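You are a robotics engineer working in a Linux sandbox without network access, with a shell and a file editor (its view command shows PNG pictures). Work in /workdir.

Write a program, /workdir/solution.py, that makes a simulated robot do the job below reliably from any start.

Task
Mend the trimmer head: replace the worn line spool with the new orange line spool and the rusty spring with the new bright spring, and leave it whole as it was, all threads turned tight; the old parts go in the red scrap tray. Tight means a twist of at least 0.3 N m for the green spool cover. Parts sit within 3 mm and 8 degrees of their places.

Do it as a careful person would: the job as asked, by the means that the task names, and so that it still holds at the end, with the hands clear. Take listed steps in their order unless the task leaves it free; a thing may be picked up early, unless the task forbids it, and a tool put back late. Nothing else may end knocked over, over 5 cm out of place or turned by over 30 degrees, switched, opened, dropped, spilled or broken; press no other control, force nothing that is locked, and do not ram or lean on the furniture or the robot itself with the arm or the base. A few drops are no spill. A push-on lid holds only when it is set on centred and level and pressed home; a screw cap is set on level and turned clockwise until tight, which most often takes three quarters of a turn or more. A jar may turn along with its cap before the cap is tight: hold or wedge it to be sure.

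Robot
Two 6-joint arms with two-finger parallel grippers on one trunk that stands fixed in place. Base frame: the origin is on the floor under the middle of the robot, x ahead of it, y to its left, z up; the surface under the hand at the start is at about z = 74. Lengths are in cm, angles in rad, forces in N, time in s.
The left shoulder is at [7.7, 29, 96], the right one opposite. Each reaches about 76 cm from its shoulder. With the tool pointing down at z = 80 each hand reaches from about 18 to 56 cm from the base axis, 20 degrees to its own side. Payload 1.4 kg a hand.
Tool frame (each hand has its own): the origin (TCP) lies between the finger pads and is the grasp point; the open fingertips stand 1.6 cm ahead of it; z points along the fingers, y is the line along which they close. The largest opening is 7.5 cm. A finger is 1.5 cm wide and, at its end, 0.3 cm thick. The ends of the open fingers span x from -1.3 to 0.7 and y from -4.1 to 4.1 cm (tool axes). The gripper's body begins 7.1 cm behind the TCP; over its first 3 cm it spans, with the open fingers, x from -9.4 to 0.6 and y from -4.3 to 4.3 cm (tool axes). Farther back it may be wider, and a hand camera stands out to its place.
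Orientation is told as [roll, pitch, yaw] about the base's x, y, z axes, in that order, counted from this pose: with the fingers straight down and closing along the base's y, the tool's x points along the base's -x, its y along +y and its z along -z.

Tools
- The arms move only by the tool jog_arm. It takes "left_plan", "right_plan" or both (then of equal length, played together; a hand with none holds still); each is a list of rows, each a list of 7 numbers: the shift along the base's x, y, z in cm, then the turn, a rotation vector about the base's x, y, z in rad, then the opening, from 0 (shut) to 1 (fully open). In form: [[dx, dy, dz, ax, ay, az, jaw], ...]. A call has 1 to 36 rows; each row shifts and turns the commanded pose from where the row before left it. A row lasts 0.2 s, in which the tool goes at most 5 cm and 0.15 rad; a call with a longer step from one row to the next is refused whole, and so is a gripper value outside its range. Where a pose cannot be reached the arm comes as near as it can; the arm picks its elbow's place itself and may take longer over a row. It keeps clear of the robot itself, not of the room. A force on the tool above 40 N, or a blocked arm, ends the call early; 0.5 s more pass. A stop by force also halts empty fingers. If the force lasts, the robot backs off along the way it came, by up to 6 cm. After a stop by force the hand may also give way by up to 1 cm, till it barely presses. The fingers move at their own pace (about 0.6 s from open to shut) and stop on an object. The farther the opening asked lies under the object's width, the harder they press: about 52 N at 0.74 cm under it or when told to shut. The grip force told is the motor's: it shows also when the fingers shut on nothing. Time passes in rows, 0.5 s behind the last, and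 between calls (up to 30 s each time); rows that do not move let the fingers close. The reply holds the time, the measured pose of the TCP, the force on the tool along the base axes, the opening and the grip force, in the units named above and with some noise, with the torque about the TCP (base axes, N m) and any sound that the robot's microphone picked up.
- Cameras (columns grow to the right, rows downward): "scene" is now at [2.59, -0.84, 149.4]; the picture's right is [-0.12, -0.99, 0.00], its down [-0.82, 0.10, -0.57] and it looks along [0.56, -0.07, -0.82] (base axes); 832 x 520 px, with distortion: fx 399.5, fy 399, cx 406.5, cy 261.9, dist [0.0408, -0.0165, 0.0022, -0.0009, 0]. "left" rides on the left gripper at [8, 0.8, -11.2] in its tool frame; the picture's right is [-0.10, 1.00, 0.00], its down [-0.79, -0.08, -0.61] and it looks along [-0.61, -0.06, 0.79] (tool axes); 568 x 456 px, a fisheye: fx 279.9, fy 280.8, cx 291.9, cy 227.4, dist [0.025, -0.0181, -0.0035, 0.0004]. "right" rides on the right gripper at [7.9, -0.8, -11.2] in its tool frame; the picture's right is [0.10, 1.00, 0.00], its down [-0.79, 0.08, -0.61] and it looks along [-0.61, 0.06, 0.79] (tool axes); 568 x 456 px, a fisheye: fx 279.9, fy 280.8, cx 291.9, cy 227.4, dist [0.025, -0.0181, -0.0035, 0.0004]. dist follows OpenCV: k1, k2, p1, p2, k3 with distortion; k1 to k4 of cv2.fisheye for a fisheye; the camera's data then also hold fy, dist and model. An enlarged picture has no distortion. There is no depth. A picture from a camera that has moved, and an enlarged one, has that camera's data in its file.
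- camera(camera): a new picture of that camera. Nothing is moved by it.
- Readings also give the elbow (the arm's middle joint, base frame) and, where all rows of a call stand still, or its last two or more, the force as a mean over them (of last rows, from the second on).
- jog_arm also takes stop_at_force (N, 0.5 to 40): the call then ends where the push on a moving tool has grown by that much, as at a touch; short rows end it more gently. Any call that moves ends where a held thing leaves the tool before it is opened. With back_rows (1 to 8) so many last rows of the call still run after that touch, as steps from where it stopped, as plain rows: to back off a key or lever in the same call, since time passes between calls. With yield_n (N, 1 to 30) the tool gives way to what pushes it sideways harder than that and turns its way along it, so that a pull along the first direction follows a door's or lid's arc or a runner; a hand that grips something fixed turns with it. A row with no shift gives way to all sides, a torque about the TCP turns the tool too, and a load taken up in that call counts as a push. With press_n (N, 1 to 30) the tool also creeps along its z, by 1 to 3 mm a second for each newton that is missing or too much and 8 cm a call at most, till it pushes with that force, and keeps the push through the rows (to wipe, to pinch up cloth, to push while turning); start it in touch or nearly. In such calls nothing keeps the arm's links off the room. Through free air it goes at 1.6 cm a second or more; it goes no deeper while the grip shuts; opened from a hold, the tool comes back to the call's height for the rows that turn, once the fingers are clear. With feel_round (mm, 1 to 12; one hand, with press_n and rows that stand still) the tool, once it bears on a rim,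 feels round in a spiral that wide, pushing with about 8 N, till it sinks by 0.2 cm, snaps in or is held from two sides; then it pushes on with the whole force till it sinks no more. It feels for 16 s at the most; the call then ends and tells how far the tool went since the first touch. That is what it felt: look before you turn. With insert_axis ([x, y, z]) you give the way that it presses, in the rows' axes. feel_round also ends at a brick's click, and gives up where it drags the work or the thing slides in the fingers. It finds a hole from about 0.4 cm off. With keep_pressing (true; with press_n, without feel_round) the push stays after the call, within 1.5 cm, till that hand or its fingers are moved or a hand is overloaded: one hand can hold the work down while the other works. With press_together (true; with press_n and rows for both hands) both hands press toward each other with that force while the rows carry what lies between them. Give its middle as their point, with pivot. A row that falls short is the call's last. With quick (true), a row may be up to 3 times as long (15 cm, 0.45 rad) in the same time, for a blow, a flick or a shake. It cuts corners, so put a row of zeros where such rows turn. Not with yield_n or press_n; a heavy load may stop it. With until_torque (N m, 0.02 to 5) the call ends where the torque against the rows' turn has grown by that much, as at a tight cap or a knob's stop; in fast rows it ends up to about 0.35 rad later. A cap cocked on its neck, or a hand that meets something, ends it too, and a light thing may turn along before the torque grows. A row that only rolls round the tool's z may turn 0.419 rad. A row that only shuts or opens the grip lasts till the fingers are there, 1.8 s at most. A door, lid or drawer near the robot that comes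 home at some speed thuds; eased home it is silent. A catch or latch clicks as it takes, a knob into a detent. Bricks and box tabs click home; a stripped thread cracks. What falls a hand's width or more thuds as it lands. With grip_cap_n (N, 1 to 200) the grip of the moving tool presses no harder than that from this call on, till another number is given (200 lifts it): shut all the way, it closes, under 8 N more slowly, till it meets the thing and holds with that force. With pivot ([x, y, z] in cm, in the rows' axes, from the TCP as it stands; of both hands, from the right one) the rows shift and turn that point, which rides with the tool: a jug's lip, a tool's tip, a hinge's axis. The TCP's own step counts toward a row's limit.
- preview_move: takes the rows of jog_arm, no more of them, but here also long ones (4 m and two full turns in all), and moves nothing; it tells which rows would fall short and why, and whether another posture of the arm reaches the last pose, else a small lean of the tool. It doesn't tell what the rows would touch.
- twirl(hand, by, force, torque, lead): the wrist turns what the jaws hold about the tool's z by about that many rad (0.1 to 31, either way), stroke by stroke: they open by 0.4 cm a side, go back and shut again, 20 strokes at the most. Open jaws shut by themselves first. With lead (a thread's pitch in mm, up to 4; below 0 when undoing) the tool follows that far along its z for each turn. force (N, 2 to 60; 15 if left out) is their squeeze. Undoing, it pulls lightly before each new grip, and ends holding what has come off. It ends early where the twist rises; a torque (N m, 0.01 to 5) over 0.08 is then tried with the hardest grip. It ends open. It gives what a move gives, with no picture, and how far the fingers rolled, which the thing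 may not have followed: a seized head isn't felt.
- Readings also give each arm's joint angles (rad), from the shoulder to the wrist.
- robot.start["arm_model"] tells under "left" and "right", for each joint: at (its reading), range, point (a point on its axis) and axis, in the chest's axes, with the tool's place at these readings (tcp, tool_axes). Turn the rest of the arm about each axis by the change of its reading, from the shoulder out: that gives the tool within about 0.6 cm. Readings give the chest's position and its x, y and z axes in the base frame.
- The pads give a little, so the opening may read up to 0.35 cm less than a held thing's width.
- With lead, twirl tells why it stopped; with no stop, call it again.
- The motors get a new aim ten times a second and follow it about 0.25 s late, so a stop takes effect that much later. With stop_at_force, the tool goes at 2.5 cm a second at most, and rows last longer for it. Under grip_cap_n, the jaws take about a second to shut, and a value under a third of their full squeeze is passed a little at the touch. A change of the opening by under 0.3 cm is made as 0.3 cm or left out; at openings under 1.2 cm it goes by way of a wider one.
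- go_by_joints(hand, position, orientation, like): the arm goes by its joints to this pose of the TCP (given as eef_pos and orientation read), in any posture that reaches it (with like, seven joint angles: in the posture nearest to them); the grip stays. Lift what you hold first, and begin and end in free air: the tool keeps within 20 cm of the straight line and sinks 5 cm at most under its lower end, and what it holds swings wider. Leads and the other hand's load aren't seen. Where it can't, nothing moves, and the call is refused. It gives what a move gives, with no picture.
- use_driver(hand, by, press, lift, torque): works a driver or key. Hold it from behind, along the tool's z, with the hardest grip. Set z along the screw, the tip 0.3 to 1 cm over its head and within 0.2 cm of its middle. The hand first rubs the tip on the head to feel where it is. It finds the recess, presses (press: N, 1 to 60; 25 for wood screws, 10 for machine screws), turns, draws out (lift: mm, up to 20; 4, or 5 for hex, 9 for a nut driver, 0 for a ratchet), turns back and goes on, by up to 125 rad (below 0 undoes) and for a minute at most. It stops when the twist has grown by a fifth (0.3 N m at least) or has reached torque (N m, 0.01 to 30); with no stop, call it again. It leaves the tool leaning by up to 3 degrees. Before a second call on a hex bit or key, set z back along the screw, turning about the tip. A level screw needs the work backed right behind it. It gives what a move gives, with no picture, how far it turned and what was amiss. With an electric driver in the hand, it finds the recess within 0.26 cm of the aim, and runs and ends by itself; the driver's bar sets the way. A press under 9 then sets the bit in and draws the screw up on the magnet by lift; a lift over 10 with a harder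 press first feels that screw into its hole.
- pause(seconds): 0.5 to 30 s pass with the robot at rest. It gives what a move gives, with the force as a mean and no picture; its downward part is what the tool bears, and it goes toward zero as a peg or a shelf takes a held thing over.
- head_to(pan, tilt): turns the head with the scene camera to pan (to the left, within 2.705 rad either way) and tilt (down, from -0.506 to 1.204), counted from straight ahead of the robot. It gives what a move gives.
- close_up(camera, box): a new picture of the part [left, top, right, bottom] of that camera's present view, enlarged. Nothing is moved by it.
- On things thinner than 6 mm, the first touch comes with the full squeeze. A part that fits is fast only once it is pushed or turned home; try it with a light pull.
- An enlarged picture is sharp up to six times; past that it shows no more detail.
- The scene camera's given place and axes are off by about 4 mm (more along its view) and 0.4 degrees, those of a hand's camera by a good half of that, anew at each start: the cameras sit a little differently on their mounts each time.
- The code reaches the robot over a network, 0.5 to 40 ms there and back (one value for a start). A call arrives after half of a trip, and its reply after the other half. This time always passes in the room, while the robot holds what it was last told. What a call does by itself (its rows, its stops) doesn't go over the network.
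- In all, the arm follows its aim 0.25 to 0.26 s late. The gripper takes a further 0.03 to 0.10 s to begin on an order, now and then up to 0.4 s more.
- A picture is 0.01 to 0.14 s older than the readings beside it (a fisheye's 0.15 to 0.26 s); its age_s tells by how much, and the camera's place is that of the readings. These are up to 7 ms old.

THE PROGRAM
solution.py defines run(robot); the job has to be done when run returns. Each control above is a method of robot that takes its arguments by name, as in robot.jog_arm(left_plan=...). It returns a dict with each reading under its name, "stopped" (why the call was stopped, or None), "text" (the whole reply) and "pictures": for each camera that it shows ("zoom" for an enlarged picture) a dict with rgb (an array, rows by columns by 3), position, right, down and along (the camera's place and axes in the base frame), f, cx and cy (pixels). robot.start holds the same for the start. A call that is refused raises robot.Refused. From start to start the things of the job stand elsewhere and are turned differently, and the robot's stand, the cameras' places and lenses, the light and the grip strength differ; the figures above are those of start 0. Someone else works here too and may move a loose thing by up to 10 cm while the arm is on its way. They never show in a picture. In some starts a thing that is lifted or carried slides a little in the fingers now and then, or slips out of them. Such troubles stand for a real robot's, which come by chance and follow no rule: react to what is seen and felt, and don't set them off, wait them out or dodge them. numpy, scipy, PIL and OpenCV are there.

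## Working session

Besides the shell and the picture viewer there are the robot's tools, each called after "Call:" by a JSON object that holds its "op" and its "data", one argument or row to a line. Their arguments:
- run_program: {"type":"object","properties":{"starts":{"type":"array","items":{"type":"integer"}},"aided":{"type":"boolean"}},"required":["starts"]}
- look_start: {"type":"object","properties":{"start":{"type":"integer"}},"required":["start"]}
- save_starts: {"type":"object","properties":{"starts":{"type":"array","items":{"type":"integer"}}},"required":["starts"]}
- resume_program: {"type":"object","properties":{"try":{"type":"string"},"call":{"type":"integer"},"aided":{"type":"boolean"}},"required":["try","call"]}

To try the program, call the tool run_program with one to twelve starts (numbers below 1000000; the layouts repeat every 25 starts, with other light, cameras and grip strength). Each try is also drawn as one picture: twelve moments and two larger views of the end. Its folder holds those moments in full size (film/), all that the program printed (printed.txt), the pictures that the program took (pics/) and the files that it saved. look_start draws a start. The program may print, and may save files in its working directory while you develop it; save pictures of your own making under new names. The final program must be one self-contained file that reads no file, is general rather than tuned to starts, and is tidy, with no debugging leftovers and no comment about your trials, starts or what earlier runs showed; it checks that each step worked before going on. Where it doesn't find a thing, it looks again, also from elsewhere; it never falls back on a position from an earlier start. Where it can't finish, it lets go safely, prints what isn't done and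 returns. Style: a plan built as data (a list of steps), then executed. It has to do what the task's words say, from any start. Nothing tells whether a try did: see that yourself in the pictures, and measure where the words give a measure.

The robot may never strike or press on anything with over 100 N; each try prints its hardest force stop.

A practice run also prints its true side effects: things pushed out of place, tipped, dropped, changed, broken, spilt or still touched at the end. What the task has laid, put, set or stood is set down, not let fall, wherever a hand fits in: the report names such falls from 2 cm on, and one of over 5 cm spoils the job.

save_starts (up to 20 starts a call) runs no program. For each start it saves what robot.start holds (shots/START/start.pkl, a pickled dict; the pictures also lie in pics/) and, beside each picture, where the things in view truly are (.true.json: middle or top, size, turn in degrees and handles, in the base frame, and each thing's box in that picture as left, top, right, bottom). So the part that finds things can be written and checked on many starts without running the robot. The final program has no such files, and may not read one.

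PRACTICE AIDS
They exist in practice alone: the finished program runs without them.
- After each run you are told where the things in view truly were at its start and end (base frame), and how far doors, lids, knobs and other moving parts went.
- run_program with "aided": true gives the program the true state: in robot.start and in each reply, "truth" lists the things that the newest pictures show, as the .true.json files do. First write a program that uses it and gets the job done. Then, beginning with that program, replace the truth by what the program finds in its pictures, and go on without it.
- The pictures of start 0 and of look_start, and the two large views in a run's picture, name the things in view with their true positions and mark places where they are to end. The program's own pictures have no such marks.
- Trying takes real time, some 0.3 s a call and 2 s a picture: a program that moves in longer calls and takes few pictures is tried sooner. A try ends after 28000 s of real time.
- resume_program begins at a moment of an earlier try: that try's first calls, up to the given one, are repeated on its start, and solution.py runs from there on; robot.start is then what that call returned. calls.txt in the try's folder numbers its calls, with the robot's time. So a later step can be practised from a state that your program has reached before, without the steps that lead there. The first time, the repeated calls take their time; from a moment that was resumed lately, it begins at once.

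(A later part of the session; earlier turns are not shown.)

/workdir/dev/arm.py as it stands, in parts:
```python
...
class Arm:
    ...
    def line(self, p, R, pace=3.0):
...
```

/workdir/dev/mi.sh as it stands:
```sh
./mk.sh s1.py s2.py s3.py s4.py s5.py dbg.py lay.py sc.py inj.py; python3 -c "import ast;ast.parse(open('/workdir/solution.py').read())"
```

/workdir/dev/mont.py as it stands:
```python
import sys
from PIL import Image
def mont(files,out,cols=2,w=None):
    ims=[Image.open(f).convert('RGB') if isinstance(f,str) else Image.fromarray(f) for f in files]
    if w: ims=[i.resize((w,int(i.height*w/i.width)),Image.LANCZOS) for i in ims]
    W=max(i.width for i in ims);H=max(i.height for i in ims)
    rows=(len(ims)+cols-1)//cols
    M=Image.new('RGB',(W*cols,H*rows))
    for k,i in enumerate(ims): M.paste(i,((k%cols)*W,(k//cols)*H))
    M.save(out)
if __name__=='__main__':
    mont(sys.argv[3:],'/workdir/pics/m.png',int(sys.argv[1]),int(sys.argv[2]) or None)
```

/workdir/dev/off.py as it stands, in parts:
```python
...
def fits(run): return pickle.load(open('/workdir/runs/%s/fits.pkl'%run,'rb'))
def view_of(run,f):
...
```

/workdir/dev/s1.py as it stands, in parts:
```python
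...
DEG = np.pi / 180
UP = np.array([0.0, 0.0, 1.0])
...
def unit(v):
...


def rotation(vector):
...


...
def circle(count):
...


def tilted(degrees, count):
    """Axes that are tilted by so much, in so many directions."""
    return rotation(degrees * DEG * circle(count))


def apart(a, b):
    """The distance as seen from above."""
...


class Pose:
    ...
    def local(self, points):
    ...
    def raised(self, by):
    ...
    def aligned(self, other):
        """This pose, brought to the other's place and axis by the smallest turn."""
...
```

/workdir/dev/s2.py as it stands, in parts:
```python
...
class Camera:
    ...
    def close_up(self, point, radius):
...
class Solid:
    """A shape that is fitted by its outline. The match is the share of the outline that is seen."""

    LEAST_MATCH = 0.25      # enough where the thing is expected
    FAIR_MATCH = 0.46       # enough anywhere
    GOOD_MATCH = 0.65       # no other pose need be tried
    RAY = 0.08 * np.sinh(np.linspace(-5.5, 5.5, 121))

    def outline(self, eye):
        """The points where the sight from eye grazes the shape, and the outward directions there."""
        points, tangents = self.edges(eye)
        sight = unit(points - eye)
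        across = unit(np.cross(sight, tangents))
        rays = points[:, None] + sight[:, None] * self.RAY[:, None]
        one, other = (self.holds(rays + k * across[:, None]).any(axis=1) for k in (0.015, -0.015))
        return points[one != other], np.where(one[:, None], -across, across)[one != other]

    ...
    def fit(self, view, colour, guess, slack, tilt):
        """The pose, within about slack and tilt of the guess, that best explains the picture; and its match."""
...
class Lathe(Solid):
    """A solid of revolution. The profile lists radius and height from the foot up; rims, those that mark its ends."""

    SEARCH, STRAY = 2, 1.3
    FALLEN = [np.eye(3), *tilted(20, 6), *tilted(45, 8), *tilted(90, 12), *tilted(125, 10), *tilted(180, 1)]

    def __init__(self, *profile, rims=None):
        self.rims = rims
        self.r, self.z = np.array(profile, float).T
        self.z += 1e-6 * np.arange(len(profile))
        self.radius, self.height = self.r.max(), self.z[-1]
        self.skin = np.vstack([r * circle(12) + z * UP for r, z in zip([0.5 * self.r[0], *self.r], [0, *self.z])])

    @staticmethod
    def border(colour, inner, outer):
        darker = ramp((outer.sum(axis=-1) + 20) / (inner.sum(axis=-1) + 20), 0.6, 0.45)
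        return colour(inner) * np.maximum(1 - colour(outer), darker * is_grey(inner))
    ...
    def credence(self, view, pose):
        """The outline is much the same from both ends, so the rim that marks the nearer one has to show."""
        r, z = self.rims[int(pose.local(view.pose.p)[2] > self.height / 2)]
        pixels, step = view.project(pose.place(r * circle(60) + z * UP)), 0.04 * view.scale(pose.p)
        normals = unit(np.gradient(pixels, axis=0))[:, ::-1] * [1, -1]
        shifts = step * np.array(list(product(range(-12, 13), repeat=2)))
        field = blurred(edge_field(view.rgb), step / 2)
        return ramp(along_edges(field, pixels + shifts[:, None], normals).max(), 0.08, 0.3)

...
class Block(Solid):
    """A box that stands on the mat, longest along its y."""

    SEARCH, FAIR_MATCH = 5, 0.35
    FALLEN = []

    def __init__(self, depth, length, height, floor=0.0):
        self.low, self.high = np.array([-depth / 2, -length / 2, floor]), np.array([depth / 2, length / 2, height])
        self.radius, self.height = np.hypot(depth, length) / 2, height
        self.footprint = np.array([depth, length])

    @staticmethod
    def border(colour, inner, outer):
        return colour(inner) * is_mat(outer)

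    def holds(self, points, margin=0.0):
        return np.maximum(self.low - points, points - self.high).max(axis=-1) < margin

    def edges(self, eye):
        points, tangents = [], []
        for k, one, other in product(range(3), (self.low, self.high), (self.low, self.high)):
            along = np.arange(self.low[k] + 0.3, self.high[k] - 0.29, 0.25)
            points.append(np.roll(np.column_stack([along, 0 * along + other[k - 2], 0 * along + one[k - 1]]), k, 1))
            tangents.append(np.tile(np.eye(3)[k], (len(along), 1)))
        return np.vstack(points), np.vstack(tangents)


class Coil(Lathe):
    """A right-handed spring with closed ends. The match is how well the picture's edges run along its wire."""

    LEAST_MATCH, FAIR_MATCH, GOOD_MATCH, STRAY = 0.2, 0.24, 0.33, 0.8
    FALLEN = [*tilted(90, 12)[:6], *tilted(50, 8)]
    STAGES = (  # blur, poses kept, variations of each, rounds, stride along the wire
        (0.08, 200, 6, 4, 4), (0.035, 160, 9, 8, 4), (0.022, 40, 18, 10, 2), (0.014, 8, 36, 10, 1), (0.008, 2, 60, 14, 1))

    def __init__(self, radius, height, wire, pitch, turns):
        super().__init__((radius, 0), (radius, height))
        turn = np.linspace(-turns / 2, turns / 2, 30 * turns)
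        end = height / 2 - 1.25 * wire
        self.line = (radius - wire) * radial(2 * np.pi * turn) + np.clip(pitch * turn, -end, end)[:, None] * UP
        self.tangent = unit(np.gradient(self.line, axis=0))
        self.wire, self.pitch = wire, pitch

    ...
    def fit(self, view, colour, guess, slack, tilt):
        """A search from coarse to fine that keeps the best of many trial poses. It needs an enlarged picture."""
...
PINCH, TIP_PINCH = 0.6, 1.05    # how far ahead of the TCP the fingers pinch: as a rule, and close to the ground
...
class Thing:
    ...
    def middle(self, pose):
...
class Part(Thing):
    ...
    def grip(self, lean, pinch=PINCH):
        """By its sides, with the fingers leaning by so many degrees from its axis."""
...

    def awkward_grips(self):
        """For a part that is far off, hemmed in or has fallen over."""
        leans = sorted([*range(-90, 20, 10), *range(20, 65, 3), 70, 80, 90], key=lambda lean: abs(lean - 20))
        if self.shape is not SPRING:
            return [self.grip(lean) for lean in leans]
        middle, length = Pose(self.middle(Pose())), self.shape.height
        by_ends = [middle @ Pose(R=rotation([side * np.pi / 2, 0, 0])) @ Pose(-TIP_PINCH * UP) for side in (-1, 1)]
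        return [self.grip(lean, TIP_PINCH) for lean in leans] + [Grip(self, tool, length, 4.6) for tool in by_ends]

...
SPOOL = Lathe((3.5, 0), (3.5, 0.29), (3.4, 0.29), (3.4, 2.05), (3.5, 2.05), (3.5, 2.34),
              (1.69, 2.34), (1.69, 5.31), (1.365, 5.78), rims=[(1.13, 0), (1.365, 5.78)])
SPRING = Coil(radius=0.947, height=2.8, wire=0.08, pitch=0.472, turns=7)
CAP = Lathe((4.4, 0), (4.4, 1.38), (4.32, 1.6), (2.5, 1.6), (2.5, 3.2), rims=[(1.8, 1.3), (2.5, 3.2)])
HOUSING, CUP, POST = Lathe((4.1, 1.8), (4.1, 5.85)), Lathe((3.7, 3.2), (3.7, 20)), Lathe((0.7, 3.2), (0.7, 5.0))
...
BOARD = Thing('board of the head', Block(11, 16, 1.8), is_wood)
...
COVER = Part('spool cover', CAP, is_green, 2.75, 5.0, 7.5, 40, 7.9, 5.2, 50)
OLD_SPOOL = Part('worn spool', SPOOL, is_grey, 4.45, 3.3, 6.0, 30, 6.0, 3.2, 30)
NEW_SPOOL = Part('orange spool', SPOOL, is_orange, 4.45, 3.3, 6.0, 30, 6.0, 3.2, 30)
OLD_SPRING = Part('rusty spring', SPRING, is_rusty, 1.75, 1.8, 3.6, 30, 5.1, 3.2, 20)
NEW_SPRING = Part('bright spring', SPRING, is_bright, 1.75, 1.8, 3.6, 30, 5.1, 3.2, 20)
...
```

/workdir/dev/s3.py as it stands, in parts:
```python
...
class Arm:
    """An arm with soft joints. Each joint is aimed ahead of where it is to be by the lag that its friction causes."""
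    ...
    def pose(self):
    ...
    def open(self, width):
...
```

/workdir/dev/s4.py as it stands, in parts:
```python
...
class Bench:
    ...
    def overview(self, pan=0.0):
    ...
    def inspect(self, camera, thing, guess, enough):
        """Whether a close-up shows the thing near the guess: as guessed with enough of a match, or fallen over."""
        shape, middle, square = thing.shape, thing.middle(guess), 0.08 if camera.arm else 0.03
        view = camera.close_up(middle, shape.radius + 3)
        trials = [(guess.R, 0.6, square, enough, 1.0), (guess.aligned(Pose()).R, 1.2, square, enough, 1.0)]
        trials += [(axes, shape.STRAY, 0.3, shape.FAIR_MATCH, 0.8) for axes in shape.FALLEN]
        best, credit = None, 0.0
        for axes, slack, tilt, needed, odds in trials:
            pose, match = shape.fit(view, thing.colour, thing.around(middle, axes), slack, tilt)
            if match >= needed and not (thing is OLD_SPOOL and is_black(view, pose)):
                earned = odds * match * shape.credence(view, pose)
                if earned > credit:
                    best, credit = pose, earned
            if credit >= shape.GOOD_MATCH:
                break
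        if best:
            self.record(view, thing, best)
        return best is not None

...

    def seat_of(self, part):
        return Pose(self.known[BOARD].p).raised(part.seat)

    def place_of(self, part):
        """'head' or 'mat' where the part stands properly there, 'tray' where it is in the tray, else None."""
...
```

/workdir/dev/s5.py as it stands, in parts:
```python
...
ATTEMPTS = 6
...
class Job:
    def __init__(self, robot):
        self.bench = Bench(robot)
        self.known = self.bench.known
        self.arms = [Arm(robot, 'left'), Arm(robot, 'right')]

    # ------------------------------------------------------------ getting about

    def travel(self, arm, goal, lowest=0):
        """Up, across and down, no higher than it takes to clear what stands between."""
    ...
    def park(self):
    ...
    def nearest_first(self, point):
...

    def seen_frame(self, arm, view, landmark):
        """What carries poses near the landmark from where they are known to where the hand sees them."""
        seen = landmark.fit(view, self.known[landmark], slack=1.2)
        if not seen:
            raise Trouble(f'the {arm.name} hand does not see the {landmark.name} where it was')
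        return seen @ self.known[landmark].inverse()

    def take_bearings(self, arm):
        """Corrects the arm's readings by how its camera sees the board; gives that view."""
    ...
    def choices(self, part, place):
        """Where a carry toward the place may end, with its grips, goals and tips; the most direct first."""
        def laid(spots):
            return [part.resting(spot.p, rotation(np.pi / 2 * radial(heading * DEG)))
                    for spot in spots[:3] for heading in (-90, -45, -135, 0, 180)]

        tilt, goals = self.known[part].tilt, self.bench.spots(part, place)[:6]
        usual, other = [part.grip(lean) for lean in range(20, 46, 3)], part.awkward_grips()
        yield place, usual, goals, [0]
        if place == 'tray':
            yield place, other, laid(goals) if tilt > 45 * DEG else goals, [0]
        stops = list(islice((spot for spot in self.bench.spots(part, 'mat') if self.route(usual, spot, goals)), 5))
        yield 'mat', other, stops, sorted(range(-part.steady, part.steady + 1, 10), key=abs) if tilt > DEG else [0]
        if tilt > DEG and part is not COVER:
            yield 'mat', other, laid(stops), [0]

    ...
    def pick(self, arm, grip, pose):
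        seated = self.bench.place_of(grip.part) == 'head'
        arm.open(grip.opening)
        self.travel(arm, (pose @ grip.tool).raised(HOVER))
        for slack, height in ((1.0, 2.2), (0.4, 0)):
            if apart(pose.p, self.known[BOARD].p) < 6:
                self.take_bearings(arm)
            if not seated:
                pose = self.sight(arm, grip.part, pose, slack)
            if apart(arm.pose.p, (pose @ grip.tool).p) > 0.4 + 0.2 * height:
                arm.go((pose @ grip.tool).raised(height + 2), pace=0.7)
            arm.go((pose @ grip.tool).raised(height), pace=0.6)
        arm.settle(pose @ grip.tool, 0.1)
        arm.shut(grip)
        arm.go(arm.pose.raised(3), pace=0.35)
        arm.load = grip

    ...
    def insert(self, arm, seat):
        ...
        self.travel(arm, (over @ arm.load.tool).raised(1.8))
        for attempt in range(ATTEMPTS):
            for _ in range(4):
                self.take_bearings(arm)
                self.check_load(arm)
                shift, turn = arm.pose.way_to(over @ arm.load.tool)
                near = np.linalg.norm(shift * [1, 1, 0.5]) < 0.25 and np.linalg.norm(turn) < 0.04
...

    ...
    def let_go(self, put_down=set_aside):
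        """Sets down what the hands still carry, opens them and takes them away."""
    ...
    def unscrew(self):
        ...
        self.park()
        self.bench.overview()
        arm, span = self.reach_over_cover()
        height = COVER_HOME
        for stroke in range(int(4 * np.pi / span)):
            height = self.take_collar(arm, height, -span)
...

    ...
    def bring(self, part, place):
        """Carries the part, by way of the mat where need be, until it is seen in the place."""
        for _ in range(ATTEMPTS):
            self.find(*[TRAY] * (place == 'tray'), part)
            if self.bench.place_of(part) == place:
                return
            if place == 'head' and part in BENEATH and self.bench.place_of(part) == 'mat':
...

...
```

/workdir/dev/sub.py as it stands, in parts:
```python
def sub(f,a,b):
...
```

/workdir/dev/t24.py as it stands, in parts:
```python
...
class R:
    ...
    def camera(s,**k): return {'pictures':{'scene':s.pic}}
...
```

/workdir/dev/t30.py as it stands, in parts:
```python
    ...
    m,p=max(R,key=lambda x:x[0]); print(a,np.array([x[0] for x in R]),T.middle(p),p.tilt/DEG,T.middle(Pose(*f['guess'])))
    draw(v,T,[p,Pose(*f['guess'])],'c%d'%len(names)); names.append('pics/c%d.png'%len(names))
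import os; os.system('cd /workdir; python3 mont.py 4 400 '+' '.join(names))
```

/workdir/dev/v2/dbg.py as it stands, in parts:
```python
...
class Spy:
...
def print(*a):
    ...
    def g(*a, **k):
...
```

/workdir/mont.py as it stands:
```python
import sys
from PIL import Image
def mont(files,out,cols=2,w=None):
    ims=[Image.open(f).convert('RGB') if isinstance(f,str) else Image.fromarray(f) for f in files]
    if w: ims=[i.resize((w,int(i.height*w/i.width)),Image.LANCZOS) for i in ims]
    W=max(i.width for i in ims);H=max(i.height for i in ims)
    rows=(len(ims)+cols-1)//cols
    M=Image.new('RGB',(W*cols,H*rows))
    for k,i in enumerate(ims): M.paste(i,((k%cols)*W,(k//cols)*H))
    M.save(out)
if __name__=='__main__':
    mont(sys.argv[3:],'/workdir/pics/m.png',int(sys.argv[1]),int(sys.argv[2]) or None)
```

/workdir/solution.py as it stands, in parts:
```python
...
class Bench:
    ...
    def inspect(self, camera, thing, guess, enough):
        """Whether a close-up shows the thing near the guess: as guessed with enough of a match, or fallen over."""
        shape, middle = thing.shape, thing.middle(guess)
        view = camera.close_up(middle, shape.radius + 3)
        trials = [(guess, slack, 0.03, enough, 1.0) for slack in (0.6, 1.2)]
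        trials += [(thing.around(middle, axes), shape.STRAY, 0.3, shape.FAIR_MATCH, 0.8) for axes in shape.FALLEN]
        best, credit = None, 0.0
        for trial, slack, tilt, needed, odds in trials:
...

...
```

```bash
cd /workdir/dev && python3 - <<'EOF'
from sub import sub
sub('s1.py','''def tilted(degrees, count):
    """Axes that are tilted by so much, in so many directions."""
    return rotation(degrees * DEG * circle(count))
''','''def tilted(*degrees):
    """Axes that are tilted by these angles in directions all round."""
    return [rotation(tilt * DEG * axis) for tilt in degrees for axis in circle(1 + round(11 * np.sin(tilt * DEG)))]
''')
sub('s2.py','''    FALLEN = [np.eye(3), *tilted(20, 6), *tilted(45, 8), *tilted(90, 12), *tilted(125, 10), *tilted(180, 1)]

    def __init__(self, *profile, rims=None):
        self.rims = rims
''','''
    def __init__(self, *profile, rims=(), fallen=()):
        self.rims, self.fallen = rims, fallen
''')
sub('s2.py','''    FALLEN = []
''','')
sub('s2.py','''    FALLEN = [*tilted(90, 12)[:6], *tilted(50, 8)]
''','')
sub('s2.py',"super().__init__((radius, 0), (radius, height))","super().__init__((radius, 0), (radius, height), fallen=tilted(90)[:6] + tilted(50))")
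sub('s2.py','''    RAY = 0.08 * np.sinh(np.linspace(-5.5, 5.5, 121))
''','''    RAY = 0.08 * np.sinh(np.linspace(-5.5, 5.5, 121))
    fallen = ()             # the axes with which it may come to lie
''')
sub('s2.py',", rims=[(1.13, 0), (1.365, 5.78)])",",\n              rims=[(1.13, 0), (1.365, 5.78)], fallen=tilted(0, 20, 45, 90, 122))")
sub('s2.py',", rims=[(1.8, 1.3), (2.5, 3.2)])",",\n            rims=[(1.8, 1.3), (2.5, 3.2)], fallen=tilted(0, 25, 55, 160, 180))")
sub('s4.py',"shape.FALLEN","shape.fallen")
sub('s4.py','''        shape, middle, square = thing.shape, thing.middle(guess), 0.08 if camera.arm else 0.03
        view = camera.close_up(middle, shape.radius + 3)
        trials = [(guess.R, 0.6, square, enough, 1.0), (guess.aligned(Pose()).R, 1.2, square, enough, 1.0)]
''','''        shape, middle = thing.shape, thing.middle(guess)
        view = camera.close_up(middle, shape.radius + 3)
        slack, tilt = (1.0, 0.1) if camera.arm else (0.6, 0.03)
        trials = [(guess.R, slack, tilt, enough, 1.0), (guess.aligned(Pose()).R, 1.2, tilt, enough, 1.0)]
''')
EOF
export OMP_NUM_THREADS=1; timeout 500 python3 t29.py 0 > /tmp/a & timeout 500 python3 t29.py 1 > /tmp/b; wait; cat /tmp/a /tmp/b | sort | cut -c1-190
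```

```text
031_start14:280:worn S ([63.1, -40.6, 76.7], -174.0, 120) ([63.9, -41.3, 76.8], 120) 0.50:0.49@120 0.29:0.43@75 0.26:0.39@76 0.26:0.39@76 6s
031_start4:139:cover S ([54.4, 12.5, 80.4], -93.0, 59) ([54.3, 12.2, 80.6], 59) 0.50:0.63@58 0.50:0.61@58 0.49:0.64@58 0.49:0.63@58 3s
031_start4:150:cover H ([54.4, 12.5, 80.4], -93.0, 59) ([53.2, 12.8, 80.7], 0) 0.14:0.27@14 0.12:0.31@2 0.11:0.22@11 0.11:0.21@37 3s
031_start4:182:cover S ([32.5, 3.4, 75.6], 65.0, 180) ([32.4, 3.3, 76.6], 169) 0.68:0.68@168 0.68:0.68@168 0.65:0.65@169 0.61:0.61@168 4s
032_start13:353:bright S ([37.9, 1.8, 75.4], -2.0, 0) ([38.9, 1.6, 75.2], 0) 0.41:0.41@1 0.25:0.25@19 1s
032_start13:362:bright H ([37.9, 1.8, 75.4], -2.0, 0) ([39.9, 0.4, 75.2], 0) 0.50:0.50@1 0.00:0.15@48 1s
032_start14:338:bright H ([48.7, -16.2, 78.1], 159.0, 90) ([49.3, -16.5, 78.4], 91) 0.33:0.33@90 0.33:0.33@89 0.32:0.32@90 0.24:0.24@61 7s
032_start2:226:worn S ([53.3, -17.6, 76.7], 30.0, 122) ([53.4, -17.0, 76.0], 121) 0.88:0.88@121 0.71:0.71@117 0.70:0.70@136 0.50:0.50@112 7s
032_start2:234:worn H ([53.3, -17.6, 76.7], 30.0, 122) False 0.34:0.44@83 0.22:0.25@85 0.21:0.40@34 0.16:0.43@47 6s
032_start4:184:worn S ([50.8, 12.9, 80.6], -92.0, 9) ([52.1, 13.1, 79.4], 0) 0.29:0.43@0 0.27:0.40@0 0.26:0.35@40 0.24:0.36@46 8s
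032_start4:206:worn S ([50.8, 12.9, 80.4], -92.0, 5) ([51.8, 13.0, 79.4], 0) 0.41:0.49@1 0.33:0.40@41 0.32:0.39@1 0.27:0.27@44 8s
032_start5:490:cover H ([38.1, 9.6, 75.6], 135.0, 180) ([38.0, 9.9, 75.8], 179) 0.95:0.95@179 0.60:0.99@1 0.60:0.99@1 0.60:0.98@1 3s
032_start5:581:cover S ([38.1, 9.6, 75.6], 135.0, 180) ([37.3, 9.7, 77.6], 178) 0.79:0.79@178 0.78:0.78@178 0.77:0.77@179 0.75:0.75@178 4s
032_start9:392:orange S ([42.7, 37.1, 77.5], 161.0, 90) ([42.9, 37.5, 77.0], 89) 0.89:0.89@89 0.30:0.30@35 0.18:0.33@10 0.16:0.32@17 3s
032_start9:399:orange S ([42.7, 37.1, 77.5], 161.0, 90) ([43.1, 37.6, 76.6], 90) 0.91:0.91@89 0.63:0.63@89 0.32:0.32@31 0.31:0.32@33 3s
032_start9:444:orange H ([42.7, 37.1, 77.5], 161.0, 90) ([41.7, 34.4, 76.0], 68) 0.29:0.43@36 0.20:0.20@47 0.16:0.23@48 0.12:0.58@67 6s
```

```bash
cd /workdir/dev && cat > t31.py <<'EOF'
exec(open('off.py').read())
run='031_start4'; A=fits(run); f=[f for f in A if f['n']>=150 and 'cover' in f['thing']][0]; v=view_of(run,f); T=COVER
names=[]; g=Pose(*f['guess']); e0=edge_offsets
def edge_offsets(view,pixels,normals,reach,border):
    o,c=e0(view,pixels,normals,reach,border)
    im=np.ascontiguousarray(v.rgb.astype(np.uint8))
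    for p,n,a,b in zip(pixels,normals,o,c):
        cv2.circle(im,tuple(int(x) for x in p),1,(255,255,0),-1)
        if b>0.3: cv2.line(im,tuple(int(x) for x in p),tuple(int(x) for x in p+n*a),(255,0,0))
    Image.fromarray(im).save('/workdir/pics/c%d.png'%len(names)); names.append('pics/c%d.png'%len(names))
    return o,c
p,m=T.shape.fit(v,T.colour,g,1.0,0.1); print(m,T.middle(p)-T.middle(g),p.R[:,2],g.R[:,2])
import os; os.system('cd /workdir; python3 mont.py 4 400 '+' '.join([names[k] for k in (0,1,3,9)]))
EOF
timeout 500 python3 t31.py
```

```text
0.6727272727272727 [ 0.56  0.22 -0.79] [ 0.85 -0.14  0.52] [ 0.85 -0.14  0.52]
```

View /workdir/pics/m.png

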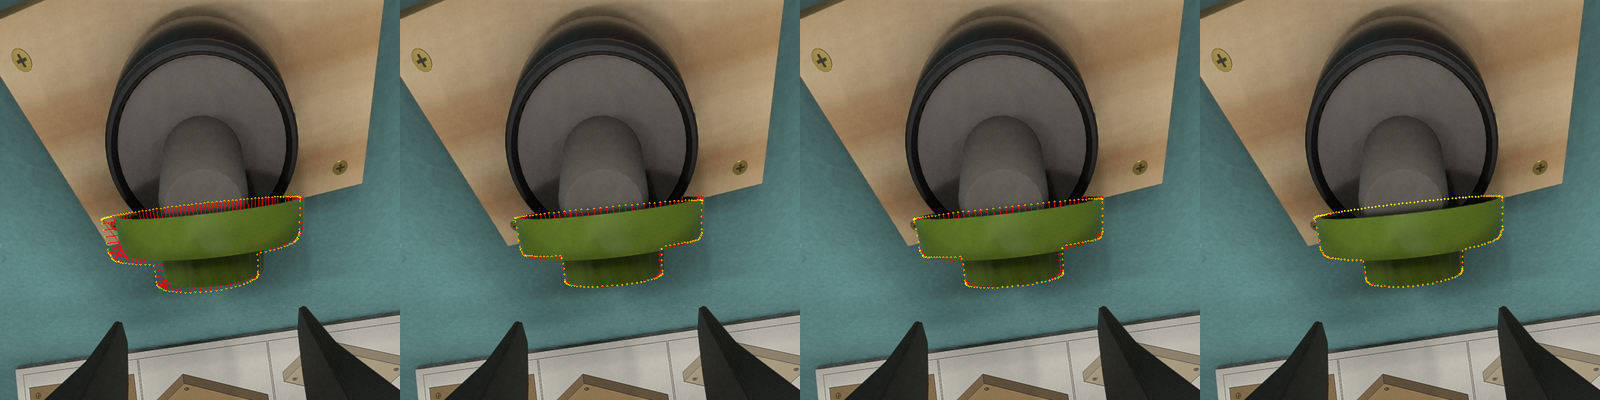

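```bash
cd /workdir/dev && python3 - <<'EOF'
from sub import sub
sub('s2.py','''        r, z = self.rims[int(pose.local(view.pose.p)[2] > self.height / 2)]
''','''        facing = unit(pose.local(view.pose.p) - self.height / 2 * UP)[2]
        if abs(facing) < 0.4:
            return 1.0
        r, z = self.rims[int(facing > 0)]
''')
sub('s2.py','''    def awkward_grips(self):''','''    def usual_grips(self):
        return [self.grip(lean) for lean in range(20, 46, 3)]

    def awkward_grips(self):''')
sub('s2.py','''        by_ends = [middle @ Pose(R=rotation([side * np.pi / 2, 0, 0])) @ Pose(-TIP_PINCH * UP) for side in (-1, 1)]
''','''        by_ends = [middle @ Pose(R=rotation([side * np.pi / 2, 0, 0])) @ Pose([aside, 0, -TIP_PINCH])
                   for aside in (0, -0.35, 0.35) for side in (-1, 1)]
''')
sub('s5.py',"usual, other = [part.grip(lean) for lean in range(20, 46, 3)], part.awkward_grips()","usual, other = part.usual_grips(), part.awkward_grips()")
sub('s5.py','''        self.arms = [Arm(robot, 'left'), Arm(robot, 'right')]
''','''        self.arms = [Arm(robot, 'left'), Arm(robot, 'right')]
        self.wary = False       # whether the present step has met with trouble
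''')
sub('s5.py','''    def seen_frame(self, arm, view, landmark):''','''    def examine(self, part):
        """One view of a part that may have fallen can mislead, so a hand looks at it from above as well."""
        over = Pose(part.middle(self.known[part])).raised(2 * part.shape.radius + 2)
        for lean, arm in product((0, 20, 40), self.nearest_first(over.p)):
            stance = self.stance(arm, part.grip(lean), over)
            if stance:
                arm.open(Arm.WIDEST)
                self.travel(arm, stance @ part.grip(lean).tool)
                if self.bench.is_on_board(over.p):
                    self.take_bearings(arm)
                self.bench.inspect(arm.camera, part, self.known[part], part.shape.FAIR_MATCH)
                return self.park()

    def seen_frame(self, arm, view, landmark):''')
sub('s5.py',"if apart(pose.p, self.known[BOARD].p) < 6:","if self.bench.is_on_board(pose.p):")
sub('s4.py','''    def seat_of(self, part):''','''    def is_on_board(self, point):
        return apart(point, self.known[BOARD].p) < 6

    def seat_of(self, part):''')
sub('s5.py','''            self.bench.overview()
            stop, route''','''            self.bench.overview()
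            if self.wary and self.bench.place_of(part) != 'head':
                self.examine(part)
            stop, route''')
sub('s5.py','''    for _ in range(ATTEMPTS):
        try:
            job.let_go()
''','''    for attempt in range(ATTEMPTS):
        job.wary = attempt > 0
        try:
            job.let_go()
''')
EOF
cat t20.py
```

```text
exec(open('t9.py').read())
for d in ('start1','start14','start4'):
  d=glob.glob('/workdir/runs/01[89]_'+d)[0]
  for lying in (0,1):
    o=[]
    for a in range(0,360,60):
        job=setup(d); b=job.bench; t=time.time()
        b.known[COVER]=b.spots(COVER,'mat')[0]; b.known[OLD_SPOOL]=b.spots(OLD_SPOOL,'tray')[0]
        b.known[OLD_SPRING]=OLD_SPRING.resting(b.seat_of(OLD_SPRING).p+(2.3 if lying else 2.6)*radial(a*DEG),rotation(lying*np.pi/2*radial(a*DEG)))
        o.append(plan(job,OLD_SPRING,'tray')+' %.0fs'%(time.time()-t))
    print(d[-7:],lying,' | '.join(o),flush=True)
```

```bash
cd /workdir/dev && python3 - <<'EOF'
from sub import sub
sub('s5.py',"product((0, 20, 40), self.nearest_first(over.p))","product((-10, 5, 20, 40), self.nearest_first(over.p))")
EOF
sed -i 's/(2.3 if lying/(2.45 if lying/' t20.py
cat > sc.py <<'EOF'
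SCENS = {
 1: [('pick', OLD_SPRING, [-0.5, 0, 0.8], 0, 0), ('pick', NEW_SPRING, [0, 0, 1.5], 10, 0)],
 2: [('lifted', OLD_SPOOL, [0, -9, 2], 0, 0), ('pick', NEW_SPRING, [0, -8, 5], 0, 0)],
 3: [('pick', OLD_SPRING, [0, -0.5, 0.8], 0, 0), ('pick', NEW_SPOOL, [0, 0, 1], 75, 90)],
 4: [('pick', OLD_SPOOL, [0.5, 0.5, 1], 0, 0), ('pick', OLD_SPRING, [0.5, 0, 0.8], 0, 0)],
 5: [('pick', OLD_SPRING, [0.35, -0.35, 1.5], 0, 0), ('lifted', COVER, [0, 0.3, 0], 0, 0)],
 6: [('pick', OLD_SPRING, [-1.8, 0, 0], 45, 90), ('insert', NEW_SPOOL, [0.8, 0, 0], 0, 0)],
 7: [('lifted', COVER, [-8, 0, 0.7], 0, 0), ('pick', OLD_SPRING, [0.35, 0.35, 1.5], 0, 0)],
 8: [('lifted', OLD_SPOOL, [0, -5, 1], 0, 0), ('pick', OLD_SPRING, [-0.35, 0.35, 1.5], 0, 0)],
 9: [('pick', OLD_SPRING, [-0.35, -0.35, 1.5], 0, 0), ('insert', NEW_SPOOL, [0, 7, 1], 0, 0)],
 13: [('lifted', COVER, [0.3, 0, 0], 0, 0), ('insert', NEW_SPRING, [0, 6, 1], 0, 0)],
 14: [('lifted', COVER, [-0.3, 0, 0], 0, 0), ('insert', NEW_SPRING, [-0.5, 0, 0], 0, 0)],
 23: [('lifted', OLD_SPOOL, [0, -4, 1], 0, 0), ('pick', OLD_SPRING, [0, -2.5, 1.5], 0, 0)],
}
EOF
./mi.sh; export OMP_NUM_THREADS=1; timeout 560 python3 t20.py 2>&1 | tail -7 | cut -c1-420; ../lg.sh 032_start7 325 340 | cut -c1-200 | tail -8
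```

```text
_start1 0 r29T@55,-40 7s | r29T@55,-40 5s | l20T@40,-3>r20@55,-40 11s | r20T@55,-40 5s | r20T@55,-40 5s | l20T@40,-6>r20@55,-40 20s
_start1 1 rET@56,-40/90 10s | rET@56,-40/90 9s | FAIL 18s | FAIL 17s | FAIL 17s | lET@41,-6/90>r80@55,-41/90 22s
start14 0 r20T@52,-60 2s | r20T@52,-60 2s | r20T@52,-60 2s | r20T@52,-60 3s | r20T@52,-60 3s | r20T@52,-60 2s
start14 1 rET@56,-59/90 6s | rET@56,-59/90 6s | rET@56,-59/90 6s | rET@56,-59/90 6s | rET@56,-59/90 6s | rET@56,-59/90 6s
_start4 0 r44T@55,-30 12s | r44T@55,-30 7s | l20T@31,15>r20@55,-30 10s | r41T@55,-30 5s | l20T@43,0>r20@55,-30 18s | l20T@43,0>r20@55,-30 14s
_start4 1 lET@44,0/90>r-50@56,-30/90 18s | rET@56,-30/90 8s | lET@32,15/90>r50@52,-28/90 16s | lET@44,0/90>r-50@56,-30/90 16s | lET@44,0/90>r-50@56,-30/90 22s | lET@44,0/90>r-50@56,-30/90 18s
[326 503s] settle [-0.08 0.04 -0.13] 0.2 -> [-0.08 0.05 -0.1] 0.2 in 1
[327 505s] grip [57.06 31.67 75.81] 1.76 ([58.3, 29.6, 75.4], 131.0, 0)
[333 518s] fit#64 H board m0.80 [50. 3.9 75.1] d [0.21 0.25 0.36] ax [0.4 -0.7] 
[335 523s] STOP stopped in row 15 (left hand): the arm was blocked (hand on something 1.78 3.59 {'bright s': ([51.0, 3.0, 79.3], 4), 'orange l': ([35.1, 37.0, 76.9], 0), 
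[335 523s] Trouble in "set the bright spring on its post": the left arm's move ended early: stopped in row 15 (left hand): the arm was blocked (hand on something outside)
```

Call:
{"op": "run_program", "data": {
  "starts": [1,2,3,4,5,6,7,8,9,13,14,23],
  "aided": true
}}

```text
start 1: the program ran to its end; ended at 1266 s after 917 calls; force stops 0; side effects: none; picture: runs/033_start1/film.png
truly, at the start (base frame, cm): bright spring middle [45.1, 21.1, 75.4], turned -151.0 degrees; orange line spool middle [43.1, 29.8, 76.9], turned -113.0 degrees; green spool cover middle [51.0, 3.0, 80.2], turned -90.0 degrees; worn line spool middle [51.0, 3.0, 80.1], turned -90.0 degrees; trimmer scrap top [54.5, -35.0, 74.4], turned -90.0 degrees
truly, at the end (base frame, cm): bright spring middle [50.9, 3.0, 78.6], turned -6.0 degrees; orange line spool middle [50.9, 3.0, 80.1], turned -144.0 degrees; green spool cover middle [51.0, 3.0, 80.2], turned -41.0 degrees; worn line spool middle [53.7, -31.8, 77.3], turned -125.0 degrees; rusty spring middle [55.5, -40.2, 75.8], turned -92.0 degrees; trimmer scrap top [54.5, -35.0, 74.4], turned -90.0 degrees
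[248] Trouble in "put the rusty spring in the scrap tray": injected drop
[293] Trouble in "put the rusty spring in the scrap tray": something holds the left hand back
[423] Trouble in "set the bright spring on its post": injected drop
[767] real 1472s, cpu 116s, pics 148

start 2: the program ran to its end; ended at 1177 s after 753 calls; force stops 0; side effects: none; picture: runs/033_start2/film.png
truly, at the start (base frame, cm): bright spring middle [44.1, 13.5, 75.4], turned 8.0 degrees; orange line spool middle [50.5, 36.5, 76.9], turned -77.0 degrees; green spool cover middle [51.0, 3.0, 80.2], turned -90.0 degrees; worn line spool middle [51.0, 3.0, 80.1], turned -90.0 degrees; trimmer scrap top [54.5, -35.0, 74.4], turned -90.0 degrees
truly, at the end (base frame, cm): bright spring middle [51.0, 3.1, 78.6], turned 16.0 degrees; orange line spool middle [51.0, 3.0, 80.1], turned -114.0 degrees; green spool cover middle [51.0, 3.0, 80.2], turned -27.0 degrees; worn line spool middle [51.6, -31.3, 77.8], turned 8.0 degrees; rusty spring middle [56.7, -38.8, 75.8], turned -134.0 degrees; trimmer scrap top [54.5, -35.0, 74.4], turned -90.0 degrees; red scrap tray middle [54.5, -35.0, 75.5], turned -90.0 degrees
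[222] Trouble in "put the worn spool in the scrap tray": injected drop
[254] Trouble in "put the worn spool in the scrap tray": something holds the left hand back
[371] Trouble in "set the bright spring on its post": injected drop
[394] Trouble in "set the bright spring on its post": the left hand does not see the bright spring where it was
[683] real 1416s, cpu 143s, pics 134

start 3: the program ran to its end; ended at 1104 s after 763 calls; force stops 0; side effects: none; picture: runs/033_start3/film.png
truly, at the start (base frame, cm): bright spring middle [51.3, 22.0, 75.4], turned 81.0 degrees; orange line spool middle [45.8, 29.6, 76.9], turned -85.0 degrees; green spool cover middle [51.0, 3.0, 80.2], turned -90.0 degrees; worn line spool middle [51.0, 3.0, 80.1], turned -90.0 degrees; trimmer scrap top [54.5, -35.0, 74.4], turned -90.0 degrees
truly, at the end (base frame, cm): bright spring middle [50.9, 3.0, 78.6], turned 60.0 degrees; orange line spool middle [51.0, 3.0, 80.1], turned 178.0 degrees; green spool cover middle [51.0, 3.0, 80.2], turned -78.0 degrees; worn line spool middle [53.8, -32.0, 77.3], turned -127.0 degrees; rusty spring middle [56.7, -39.9, 75.8], turned -22.0 degrees; trimmer scrap top [54.5, -35.0, 74.4], turned -90.0 degrees
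[230] Trouble in "put the rusty spring in the scrap tray": injected drop
[416] Trouble in "set the orange spool over the spring": injected drop
[689] real 1294s, cpu 88s, pics 126

start 4: the program ran to its end; ended at 1085 s after 742 calls; force stops 0; side effects: none; picture: runs/033_start4/film.png
truly, at the start (base frame, cm): bright spring middle [50.2, 47.2, 75.4], turned 24.0 degrees; orange line spool middle [40.1, 18.5, 76.9], turned -143.0 degrees; green spool cover middle [51.0, 13.0, 80.2], turned -90.0 degrees; worn line spool middle [51.0, 13.0, 80.1], turned -90.0 degrees; trimmer scrap top [54.5, -25.0, 74.4], turned -90.0 degrees; red scrap tray middle [54.5, -25.0, 75.5], turned -90.0 degrees
truly, at the end (base frame, cm): orange line spool middle [51.0, 13.0, 80.1], turned -146.0 degrees; green spool cover middle [51.0, 13.0, 80.2], turned -34.0 degrees; worn line spool middle [54.3, -22.3, 77.3], turned -123.0 degrees; rusty spring middle [56.9, -30.4, 75.4], turned 90.0 degrees; trimmer scrap top [54.5, -25.0, 74.4], turned -90.0 degrees
[191] Trouble in "put the worn spool in the scrap tray": injected drop
[261] Trouble in "put the rusty spring in the scrap tray": injected drop
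[652] real 1299s, cpu 91s, pics 125

start 5: the program ran to its end; ended at 377 s after 342 calls; force stops 0; side effects: none; picture: runs/033_start5/film.png
truly, at the start (base frame, cm): orange line spool middle [42.0, 16.5, 76.9], turned 169.0 degrees; green spool cover middle [51.0, 3.0, 80.2], turned -90.0 degrees; worn line spool middle [51.0, 3.0, 80.1], turned -90.0 degrees; trimmer scrap top [54.5, -35.0, 74.4], turned -90.0 degrees
truly, at the end (base frame, cm): bright spring middle [63.3, 28.4, 75.4], turned 150.0 degrees; orange line spool middle [42.0, 16.5, 76.9], turned 169.0 degrees; green spool cover middle [42.9, -3.1, 75.7], turned -113.0 degrees; worn line spool middle [50.9, 3.0, 80.1], turned -90.0 degrees; trimmer scrap top [54.5, -35.0, 74.4], turned -90.0 degrees
[142] Trouble in "unscrew the cover and set it aside": injected drop
[166] Trouble in "unscrew the cover and set it aside": no hand can take the spool cover from where it is to the mat
[180] Trouble in "unscrew the cover and set it aside": no hand can take the spool cover from where it is to the mat
[196] Trouble in "unscrew the cover and set it aside": no hand can take the spool cover from where it is to the mat
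[210] Trouble in "unscrew the cover and set it aside": no hand can take the spool cover from where it is to the mat
[226] Trouble in "unscrew the cover and set it aside": no hand can take the spool cover from where it is to the mat
[234] Not done: unscrew the cover and set it aside; put the worn spool in the scrap tray; put the rusty spring in the scrap tray; set the bright spring on its post; set the orange spool over the spring; set the cover on and screw it tight; take the hands away and look the work over
[234] real 461s, cpu 24s, pics 54

start 6: the program ran to its end; ended at 781 s after 643 calls; force stops 0; side effects: none; picture: runs/033_start6/film.png
truly, at the start (base frame, cm): bright spring middle [54.5, 13.4, 75.4], turned -54.0 degrees; orange line spool middle [55.4, 27.1, 76.9], turned -1.0 degrees; green spool cover middle [51.0, -7.0, 80.2], turned -90.0 degrees; worn line spool middle [51.0, -7.0, 80.1], turned -90.0 degrees; trimmer scrap top [54.5, -45.0, 74.4], turned -90.0 degrees
truly, at the end (base frame, cm): bright spring middle [54.5, 13.4, 75.4], turned -54.0 degrees; orange line spool middle [55.4, 27.1, 76.9], turned -1.0 degrees; green spool cover middle [36.9, -6.9, 75.6], turned -11.0 degrees; worn line spool middle [54.0, -41.8, 77.3], turned -130.0 degrees; rusty spring middle [50.4, -9.4, 78.1], turned -105.0 degrees; trimmer scrap top [54.5, -45.0, 74.4], turned -90.0 degrees; red scrap tray middle [54.5, -45.0, 75.5], turned -90.0 degrees
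[228] Trouble in "put the rusty spring in the scrap tray": injected drop
[268] Trouble in "put the rusty spring in the scrap tray": something holds the left hand back
[304] Trouble in "put the rusty spring in the scrap tray": something holds the left hand back
[340] Trouble in "put the rusty spring in the scrap tray": something holds the left hand back
[375] Trouble in "put the rusty spring in the scrap tray": something holds the left hand back
[411] Trouble in "put the rusty spring in the scrap tray": something holds the left hand back
[421] Not done: put the rusty spring in the scrap tray; set the bright spring on its post; set the orange spool over the spring; set the cover on and screw it tight; take the hands away and look the work over
[421] real 978s, cpu 124s, pics 105

start 7: the program ran to its end; ended at 908 s after 678 calls; force stops 0; side effects: none; picture: runs/033_start7/film.png
truly, at the start (base frame, cm): bright spring middle [58.3, 29.4, 75.4], turned 130.0 degrees; orange line spool middle [35.1, 37.0, 76.9], turned -112.0 degrees; green spool cover middle [51.0, 3.0, 80.2], turned -90.0 degrees; worn line spool middle [51.0, 3.0, 80.1], turned -90.0 degrees; trimmer scrap top [54.5, -35.0, 74.4], turned -90.0 degrees
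truly, at the end (base frame, cm): bright spring middle [51.0, 3.0, 78.6], turned 103.0 degrees; orange line spool middle [26.6, 36.1, 76.9], turned -111.0 degrees; green spool cover middle [40.1, 4.0, 75.6], turned 27.0 degrees; worn line spool middle [54.0, -32.1, 77.3], turned -128.0 degrees; rusty spring middle [55.1, -39.9, 75.3], turned -1.0 degrees; trimmer scrap top [54.5, -35.0, 74.4], turned -90.0 degrees; red scrap tray middle [54.5, -35.0, 75.5], turned -90.0 degrees
[164] Trouble in "unscrew the cover and set it aside": injected drop
[246] Trouble in "put the rusty spring in the scrap tray": injected drop
[466] Trouble in "set the orange spool over the spring": the left hand does not see the orange spool where it was
[492] Trouble in "set the orange spool over the spring": the left arm's move ended early: out of reach
[516] Trouble in "set the orange spool over the spring": the left arm's move ended early: out of reach
[541] Trouble in "set the orange spool over the spring": the left arm's move ended early: out of reach
[565] Trouble in "set the orange spool over the spring": the left arm's move ended early: out of reach
[591] Trouble in "set the orange spool over the spring": the left arm's move ended early: out of reach
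[601] Not done: set the orange spool over the spring; set the cover on and screw it tight; take the hands away and look the work over
[601] real 1088s, cpu 77s, pics 137

start 8: the program ran to its end; ended at 1359 s after 986 calls; force stops 0; side effects: none; picture: runs/033_start8/film.png
truly, at the start (base frame, cm): bright spring middle [45.5, 16.7, 75.4], turned -89.0 degrees; orange line spool middle [72.1, 34.7, 76.9], turned -40.0 degrees; green spool cover middle [51.0, 3.0, 80.2], turned -90.0 degrees; worn line spool middle [51.0, 3.0, 80.1], turned -90.0 degrees; trimmer scrap top [54.5, -35.0, 74.4], turned -90.0 degrees; red scrap tray middle [54.5, -35.0, 75.5], turned -90.0 degrees
truly, at the end (base frame, cm): bright spring middle [50.9, 2.9, 78.6], turned -104.0 degrees; orange line spool middle [51.0, 2.9, 80.1], turned -74.0 degrees; green spool cover middle [51.0, 3.0, 80.2], turned -140.0 degrees; worn line spool middle [54.8, -33.4, 77.9], turned 90.0 degrees; rusty spring middle [51.1, -39.7, 75.4], turned -45.0 degrees; trimmer scrap top [54.4, -35.0, 74.4], turned -90.0 degrees; red scrap tray middle [54.4, -35.0, 75.5], turned -90.0 degrees
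[194] Trouble in "put the worn spool in the scrap tray": injected drop
[279] Trouble in "put the rusty spring in the scrap tray": injected drop
[301] Trouble in "put the rusty spring in the scrap tray": no hand can take the rusty spring from where it is to the tray
[337] Trouble in "put the rusty spring in the scrap tray": something holds the left hand back
[358] Trouble in "put the rusty spring in the scrap tray": no hand can take the rusty spring from where it is to the tray
[806] real 1587s, cpu 175s, pics 165

start 9: the program ran to its end; ended at 808 s after 760 calls; force stops 0; side effects: none; picture: runs/033_start9/film.png
truly, at the start (base frame, cm): bright spring middle [50.0, 46.2, 75.4], turned 130.0 degrees; orange line spool middle [36.3, 19.2, 76.9], turned -44.0 degrees; green spool cover middle [51.0, 13.0, 80.2], turned -90.0 degrees; worn line spool middle [51.0, 13.0, 80.1], turned -90.0 degrees; trimmer scrap top [54.5, -25.0, 74.4], turned -90.0 degrees; red scrap tray middle [54.5, -25.0, 75.5], turned -90.0 degrees
truly, at the end (base frame, cm): bright spring middle [50.0, 46.2, 75.4], turned 130.0 degrees; orange line spool middle [36.3, 19.2, 76.9], turned -44.0 degrees; green spool cover middle [34.2, 5.5, 75.6], turned -52.0 degrees; worn line spool middle [54.1, -22.3, 77.3], turned -125.0 degrees; rusty spring middle [50.4, 11.2, 78.2], turned -85.0 degrees; trimmer scrap top [54.5, -25.0, 74.4], turned -90.0 degrees
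[178] Trouble in "put the worn spool in the scrap tray": the right arm's move ended early: stopped in row 2 (right hand): the arm was blocked; the commanded pose is now the measured one
[252] Trouble in "put the rusty spring in the scrap tray": injected drop
[288] Trouble in "put the rusty spring in the scrap tray": something holds the left hand back
[323] Trouble in "put the rusty spring in the scrap tray": something holds the left hand back
[357] Trouble in "put the rusty spring in the scrap tray": something holds the left hand back
[392] Trouble in "put the rusty spring in the scrap tray": something holds the left hand back
[426] Trouble in "put the rusty spring in the scrap tray": something holds the left hand back
[436] Not done: put the rusty spring in the scrap tray; set the bright spring on its post; set the orange spool over the spring; set the cover on and screw it tight; take the hands away and look the work over
[436] real 1069s, cpu 167s, pics 113

start 13: the program ran to its end; ended at 1144 s after 768 calls; force stops 0; side effects: none; picture: runs/033_start13/film.png
truly, at the start (base frame, cm): bright spring middle [40.9, -4.3, 75.4], turned -93.0 degrees; orange line spool middle [62.7, 23.4, 76.9], turned 7.0 degrees; green spool cover middle [51.0, -12.0, 80.2], turned -90.0 degrees; worn line spool middle [51.0, -12.0, 80.1], turned -90.0 degrees; trimmer scrap top [54.5, -50.0, 74.4], turned -90.0 degrees; red scrap tray middle [54.5, -50.0, 75.5], turned -90.0 degrees; leaflet middle [73.1, -13.8, 87.3], turned -97.0 degrees
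truly, at the end (base frame, cm): bright spring middle [51.0, -12.0, 78.6], turned -24.0 degrees; orange line spool middle [51.0, -12.0, 80.1], turned -30.0 degrees; green spool cover middle [51.0, -12.0, 80.2], turned 76.0 degrees; worn line spool middle [53.7, -46.7, 77.3], turned -130.0 degrees; rusty spring middle [52.5, -55.0, 75.8], turned -134.0 degrees; trimmer scrap top [54.5, -50.0, 74.4], turned -90.0 degrees; red scrap tray middle [54.5, -50.0, 75.5], turned -90.0 degrees
[143] Trouble in "unscrew the cover and set it aside": injected drop
[312] Trouble in "set the bright spring on its post": injected drop
[689] real 1332s, cpu 65s, pics 126

start 14: the program ran to its end; ended at 381 s after 333 calls; force stops 0; side effects: none; picture: runs/033_start14/film.png
truly, at the start (base frame, cm): bright spring middle [36.0, 5.4, 75.4], turned -64.0 degrees; orange line spool middle [55.1, 3.8, 76.9], turned -108.0 degrees; green spool cover middle [51.0, -17.0, 80.2], turned -90.0 degrees; worn line spool middle [51.0, -17.0, 80.1], turned -90.0 degrees; trimmer scrap top [54.5, -55.0, 74.4], turned -90.0 degrees; red scrap tray middle [54.5, -55.0, 75.5], turned -90.0 degrees
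truly, at the end (base frame, cm): bright spring middle [36.0, 5.4, 75.4], turned -64.0 degrees; orange line spool middle [55.1, 3.8, 76.9], turned -108.0 degrees; green spool cover middle [43.3, -26.8, 75.7], turned 28.0 degrees; worn line spool middle [50.8, -17.0, 80.1], turned -89.0 degrees; trimmer scrap top [54.5, -55.0, 74.4], turned -90.0 degrees; red scrap tray middle [54.5, -55.0, 75.5], turned -90.0 degrees
[141] Trouble in "unscrew the cover and set it aside": injected drop
[161] Trouble in "unscrew the cover and set it aside": no hand can take the spool cover from where it is to the mat
[175] Trouble in "unscrew the cover and set it aside": no hand can take the spool cover from where it is to the mat
[189] Trouble in "unscrew the cover and set it aside": no hand can take the spool cover from where it is to the mat
[203] Trouble in "unscrew the cover and set it aside": no hand can take the spool cover from where it is to the mat
[217] Trouble in "unscrew the cover and set it aside": no hand can take the spool cover from where it is to the mat
[225] Not done: unscrew the cover and set it aside; put the worn spool in the scrap tray; put the rusty spring in the scrap tray; set the bright spring on its post; set the orange spool over the spring; set the cover on and screw it tight; take the hands away and look the work over
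[225] real 467s, cpu 32s, pics 54

start 23: the program ran to its end; ended at 965 s after 656 calls; force stops 0; side effects: none; picture: runs/033_start23/film.png
truly, at the start (base frame, cm): bright spring middle [53.2, 39.0, 75.4], turned -111.0 degrees; orange line spool middle [57.1, 23.3, 76.9], turned 153.0 degrees; green spool cover middle [51.0, -7.0, 80.2], turned -90.0 degrees; worn line spool middle [51.0, -7.0, 80.1], turned -90.0 degrees; trimmer scrap top [54.5, -45.0, 74.4], turned -90.0 degrees
truly, at the end (base frame, cm): bright spring middle [50.9, -7.0, 78.6], turned -161.0 degrees; orange line spool middle [51.0, -7.1, 80.1], turned 122.0 degrees; green spool cover middle [51.0, -7.0, 80.2], turned -14.0 degrees; worn line spool middle [53.9, -41.9, 77.3], turned -123.0 degrees; rusty spring middle [55.7, -49.8, 75.8], turned -160.0 degrees; trimmer scrap top [54.5, -45.0, 74.4], turned -90.0 degrees; red scrap tray middle [54.5, -45.0, 75.5], turned -90.0 degrees
[196] Trouble in "put the worn spool in the scrap tray": injected drop
[278] Trouble in "put the rusty spring in the scrap tray": injected drop
[620] real 1179s, cpu 62s, pics 120
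```

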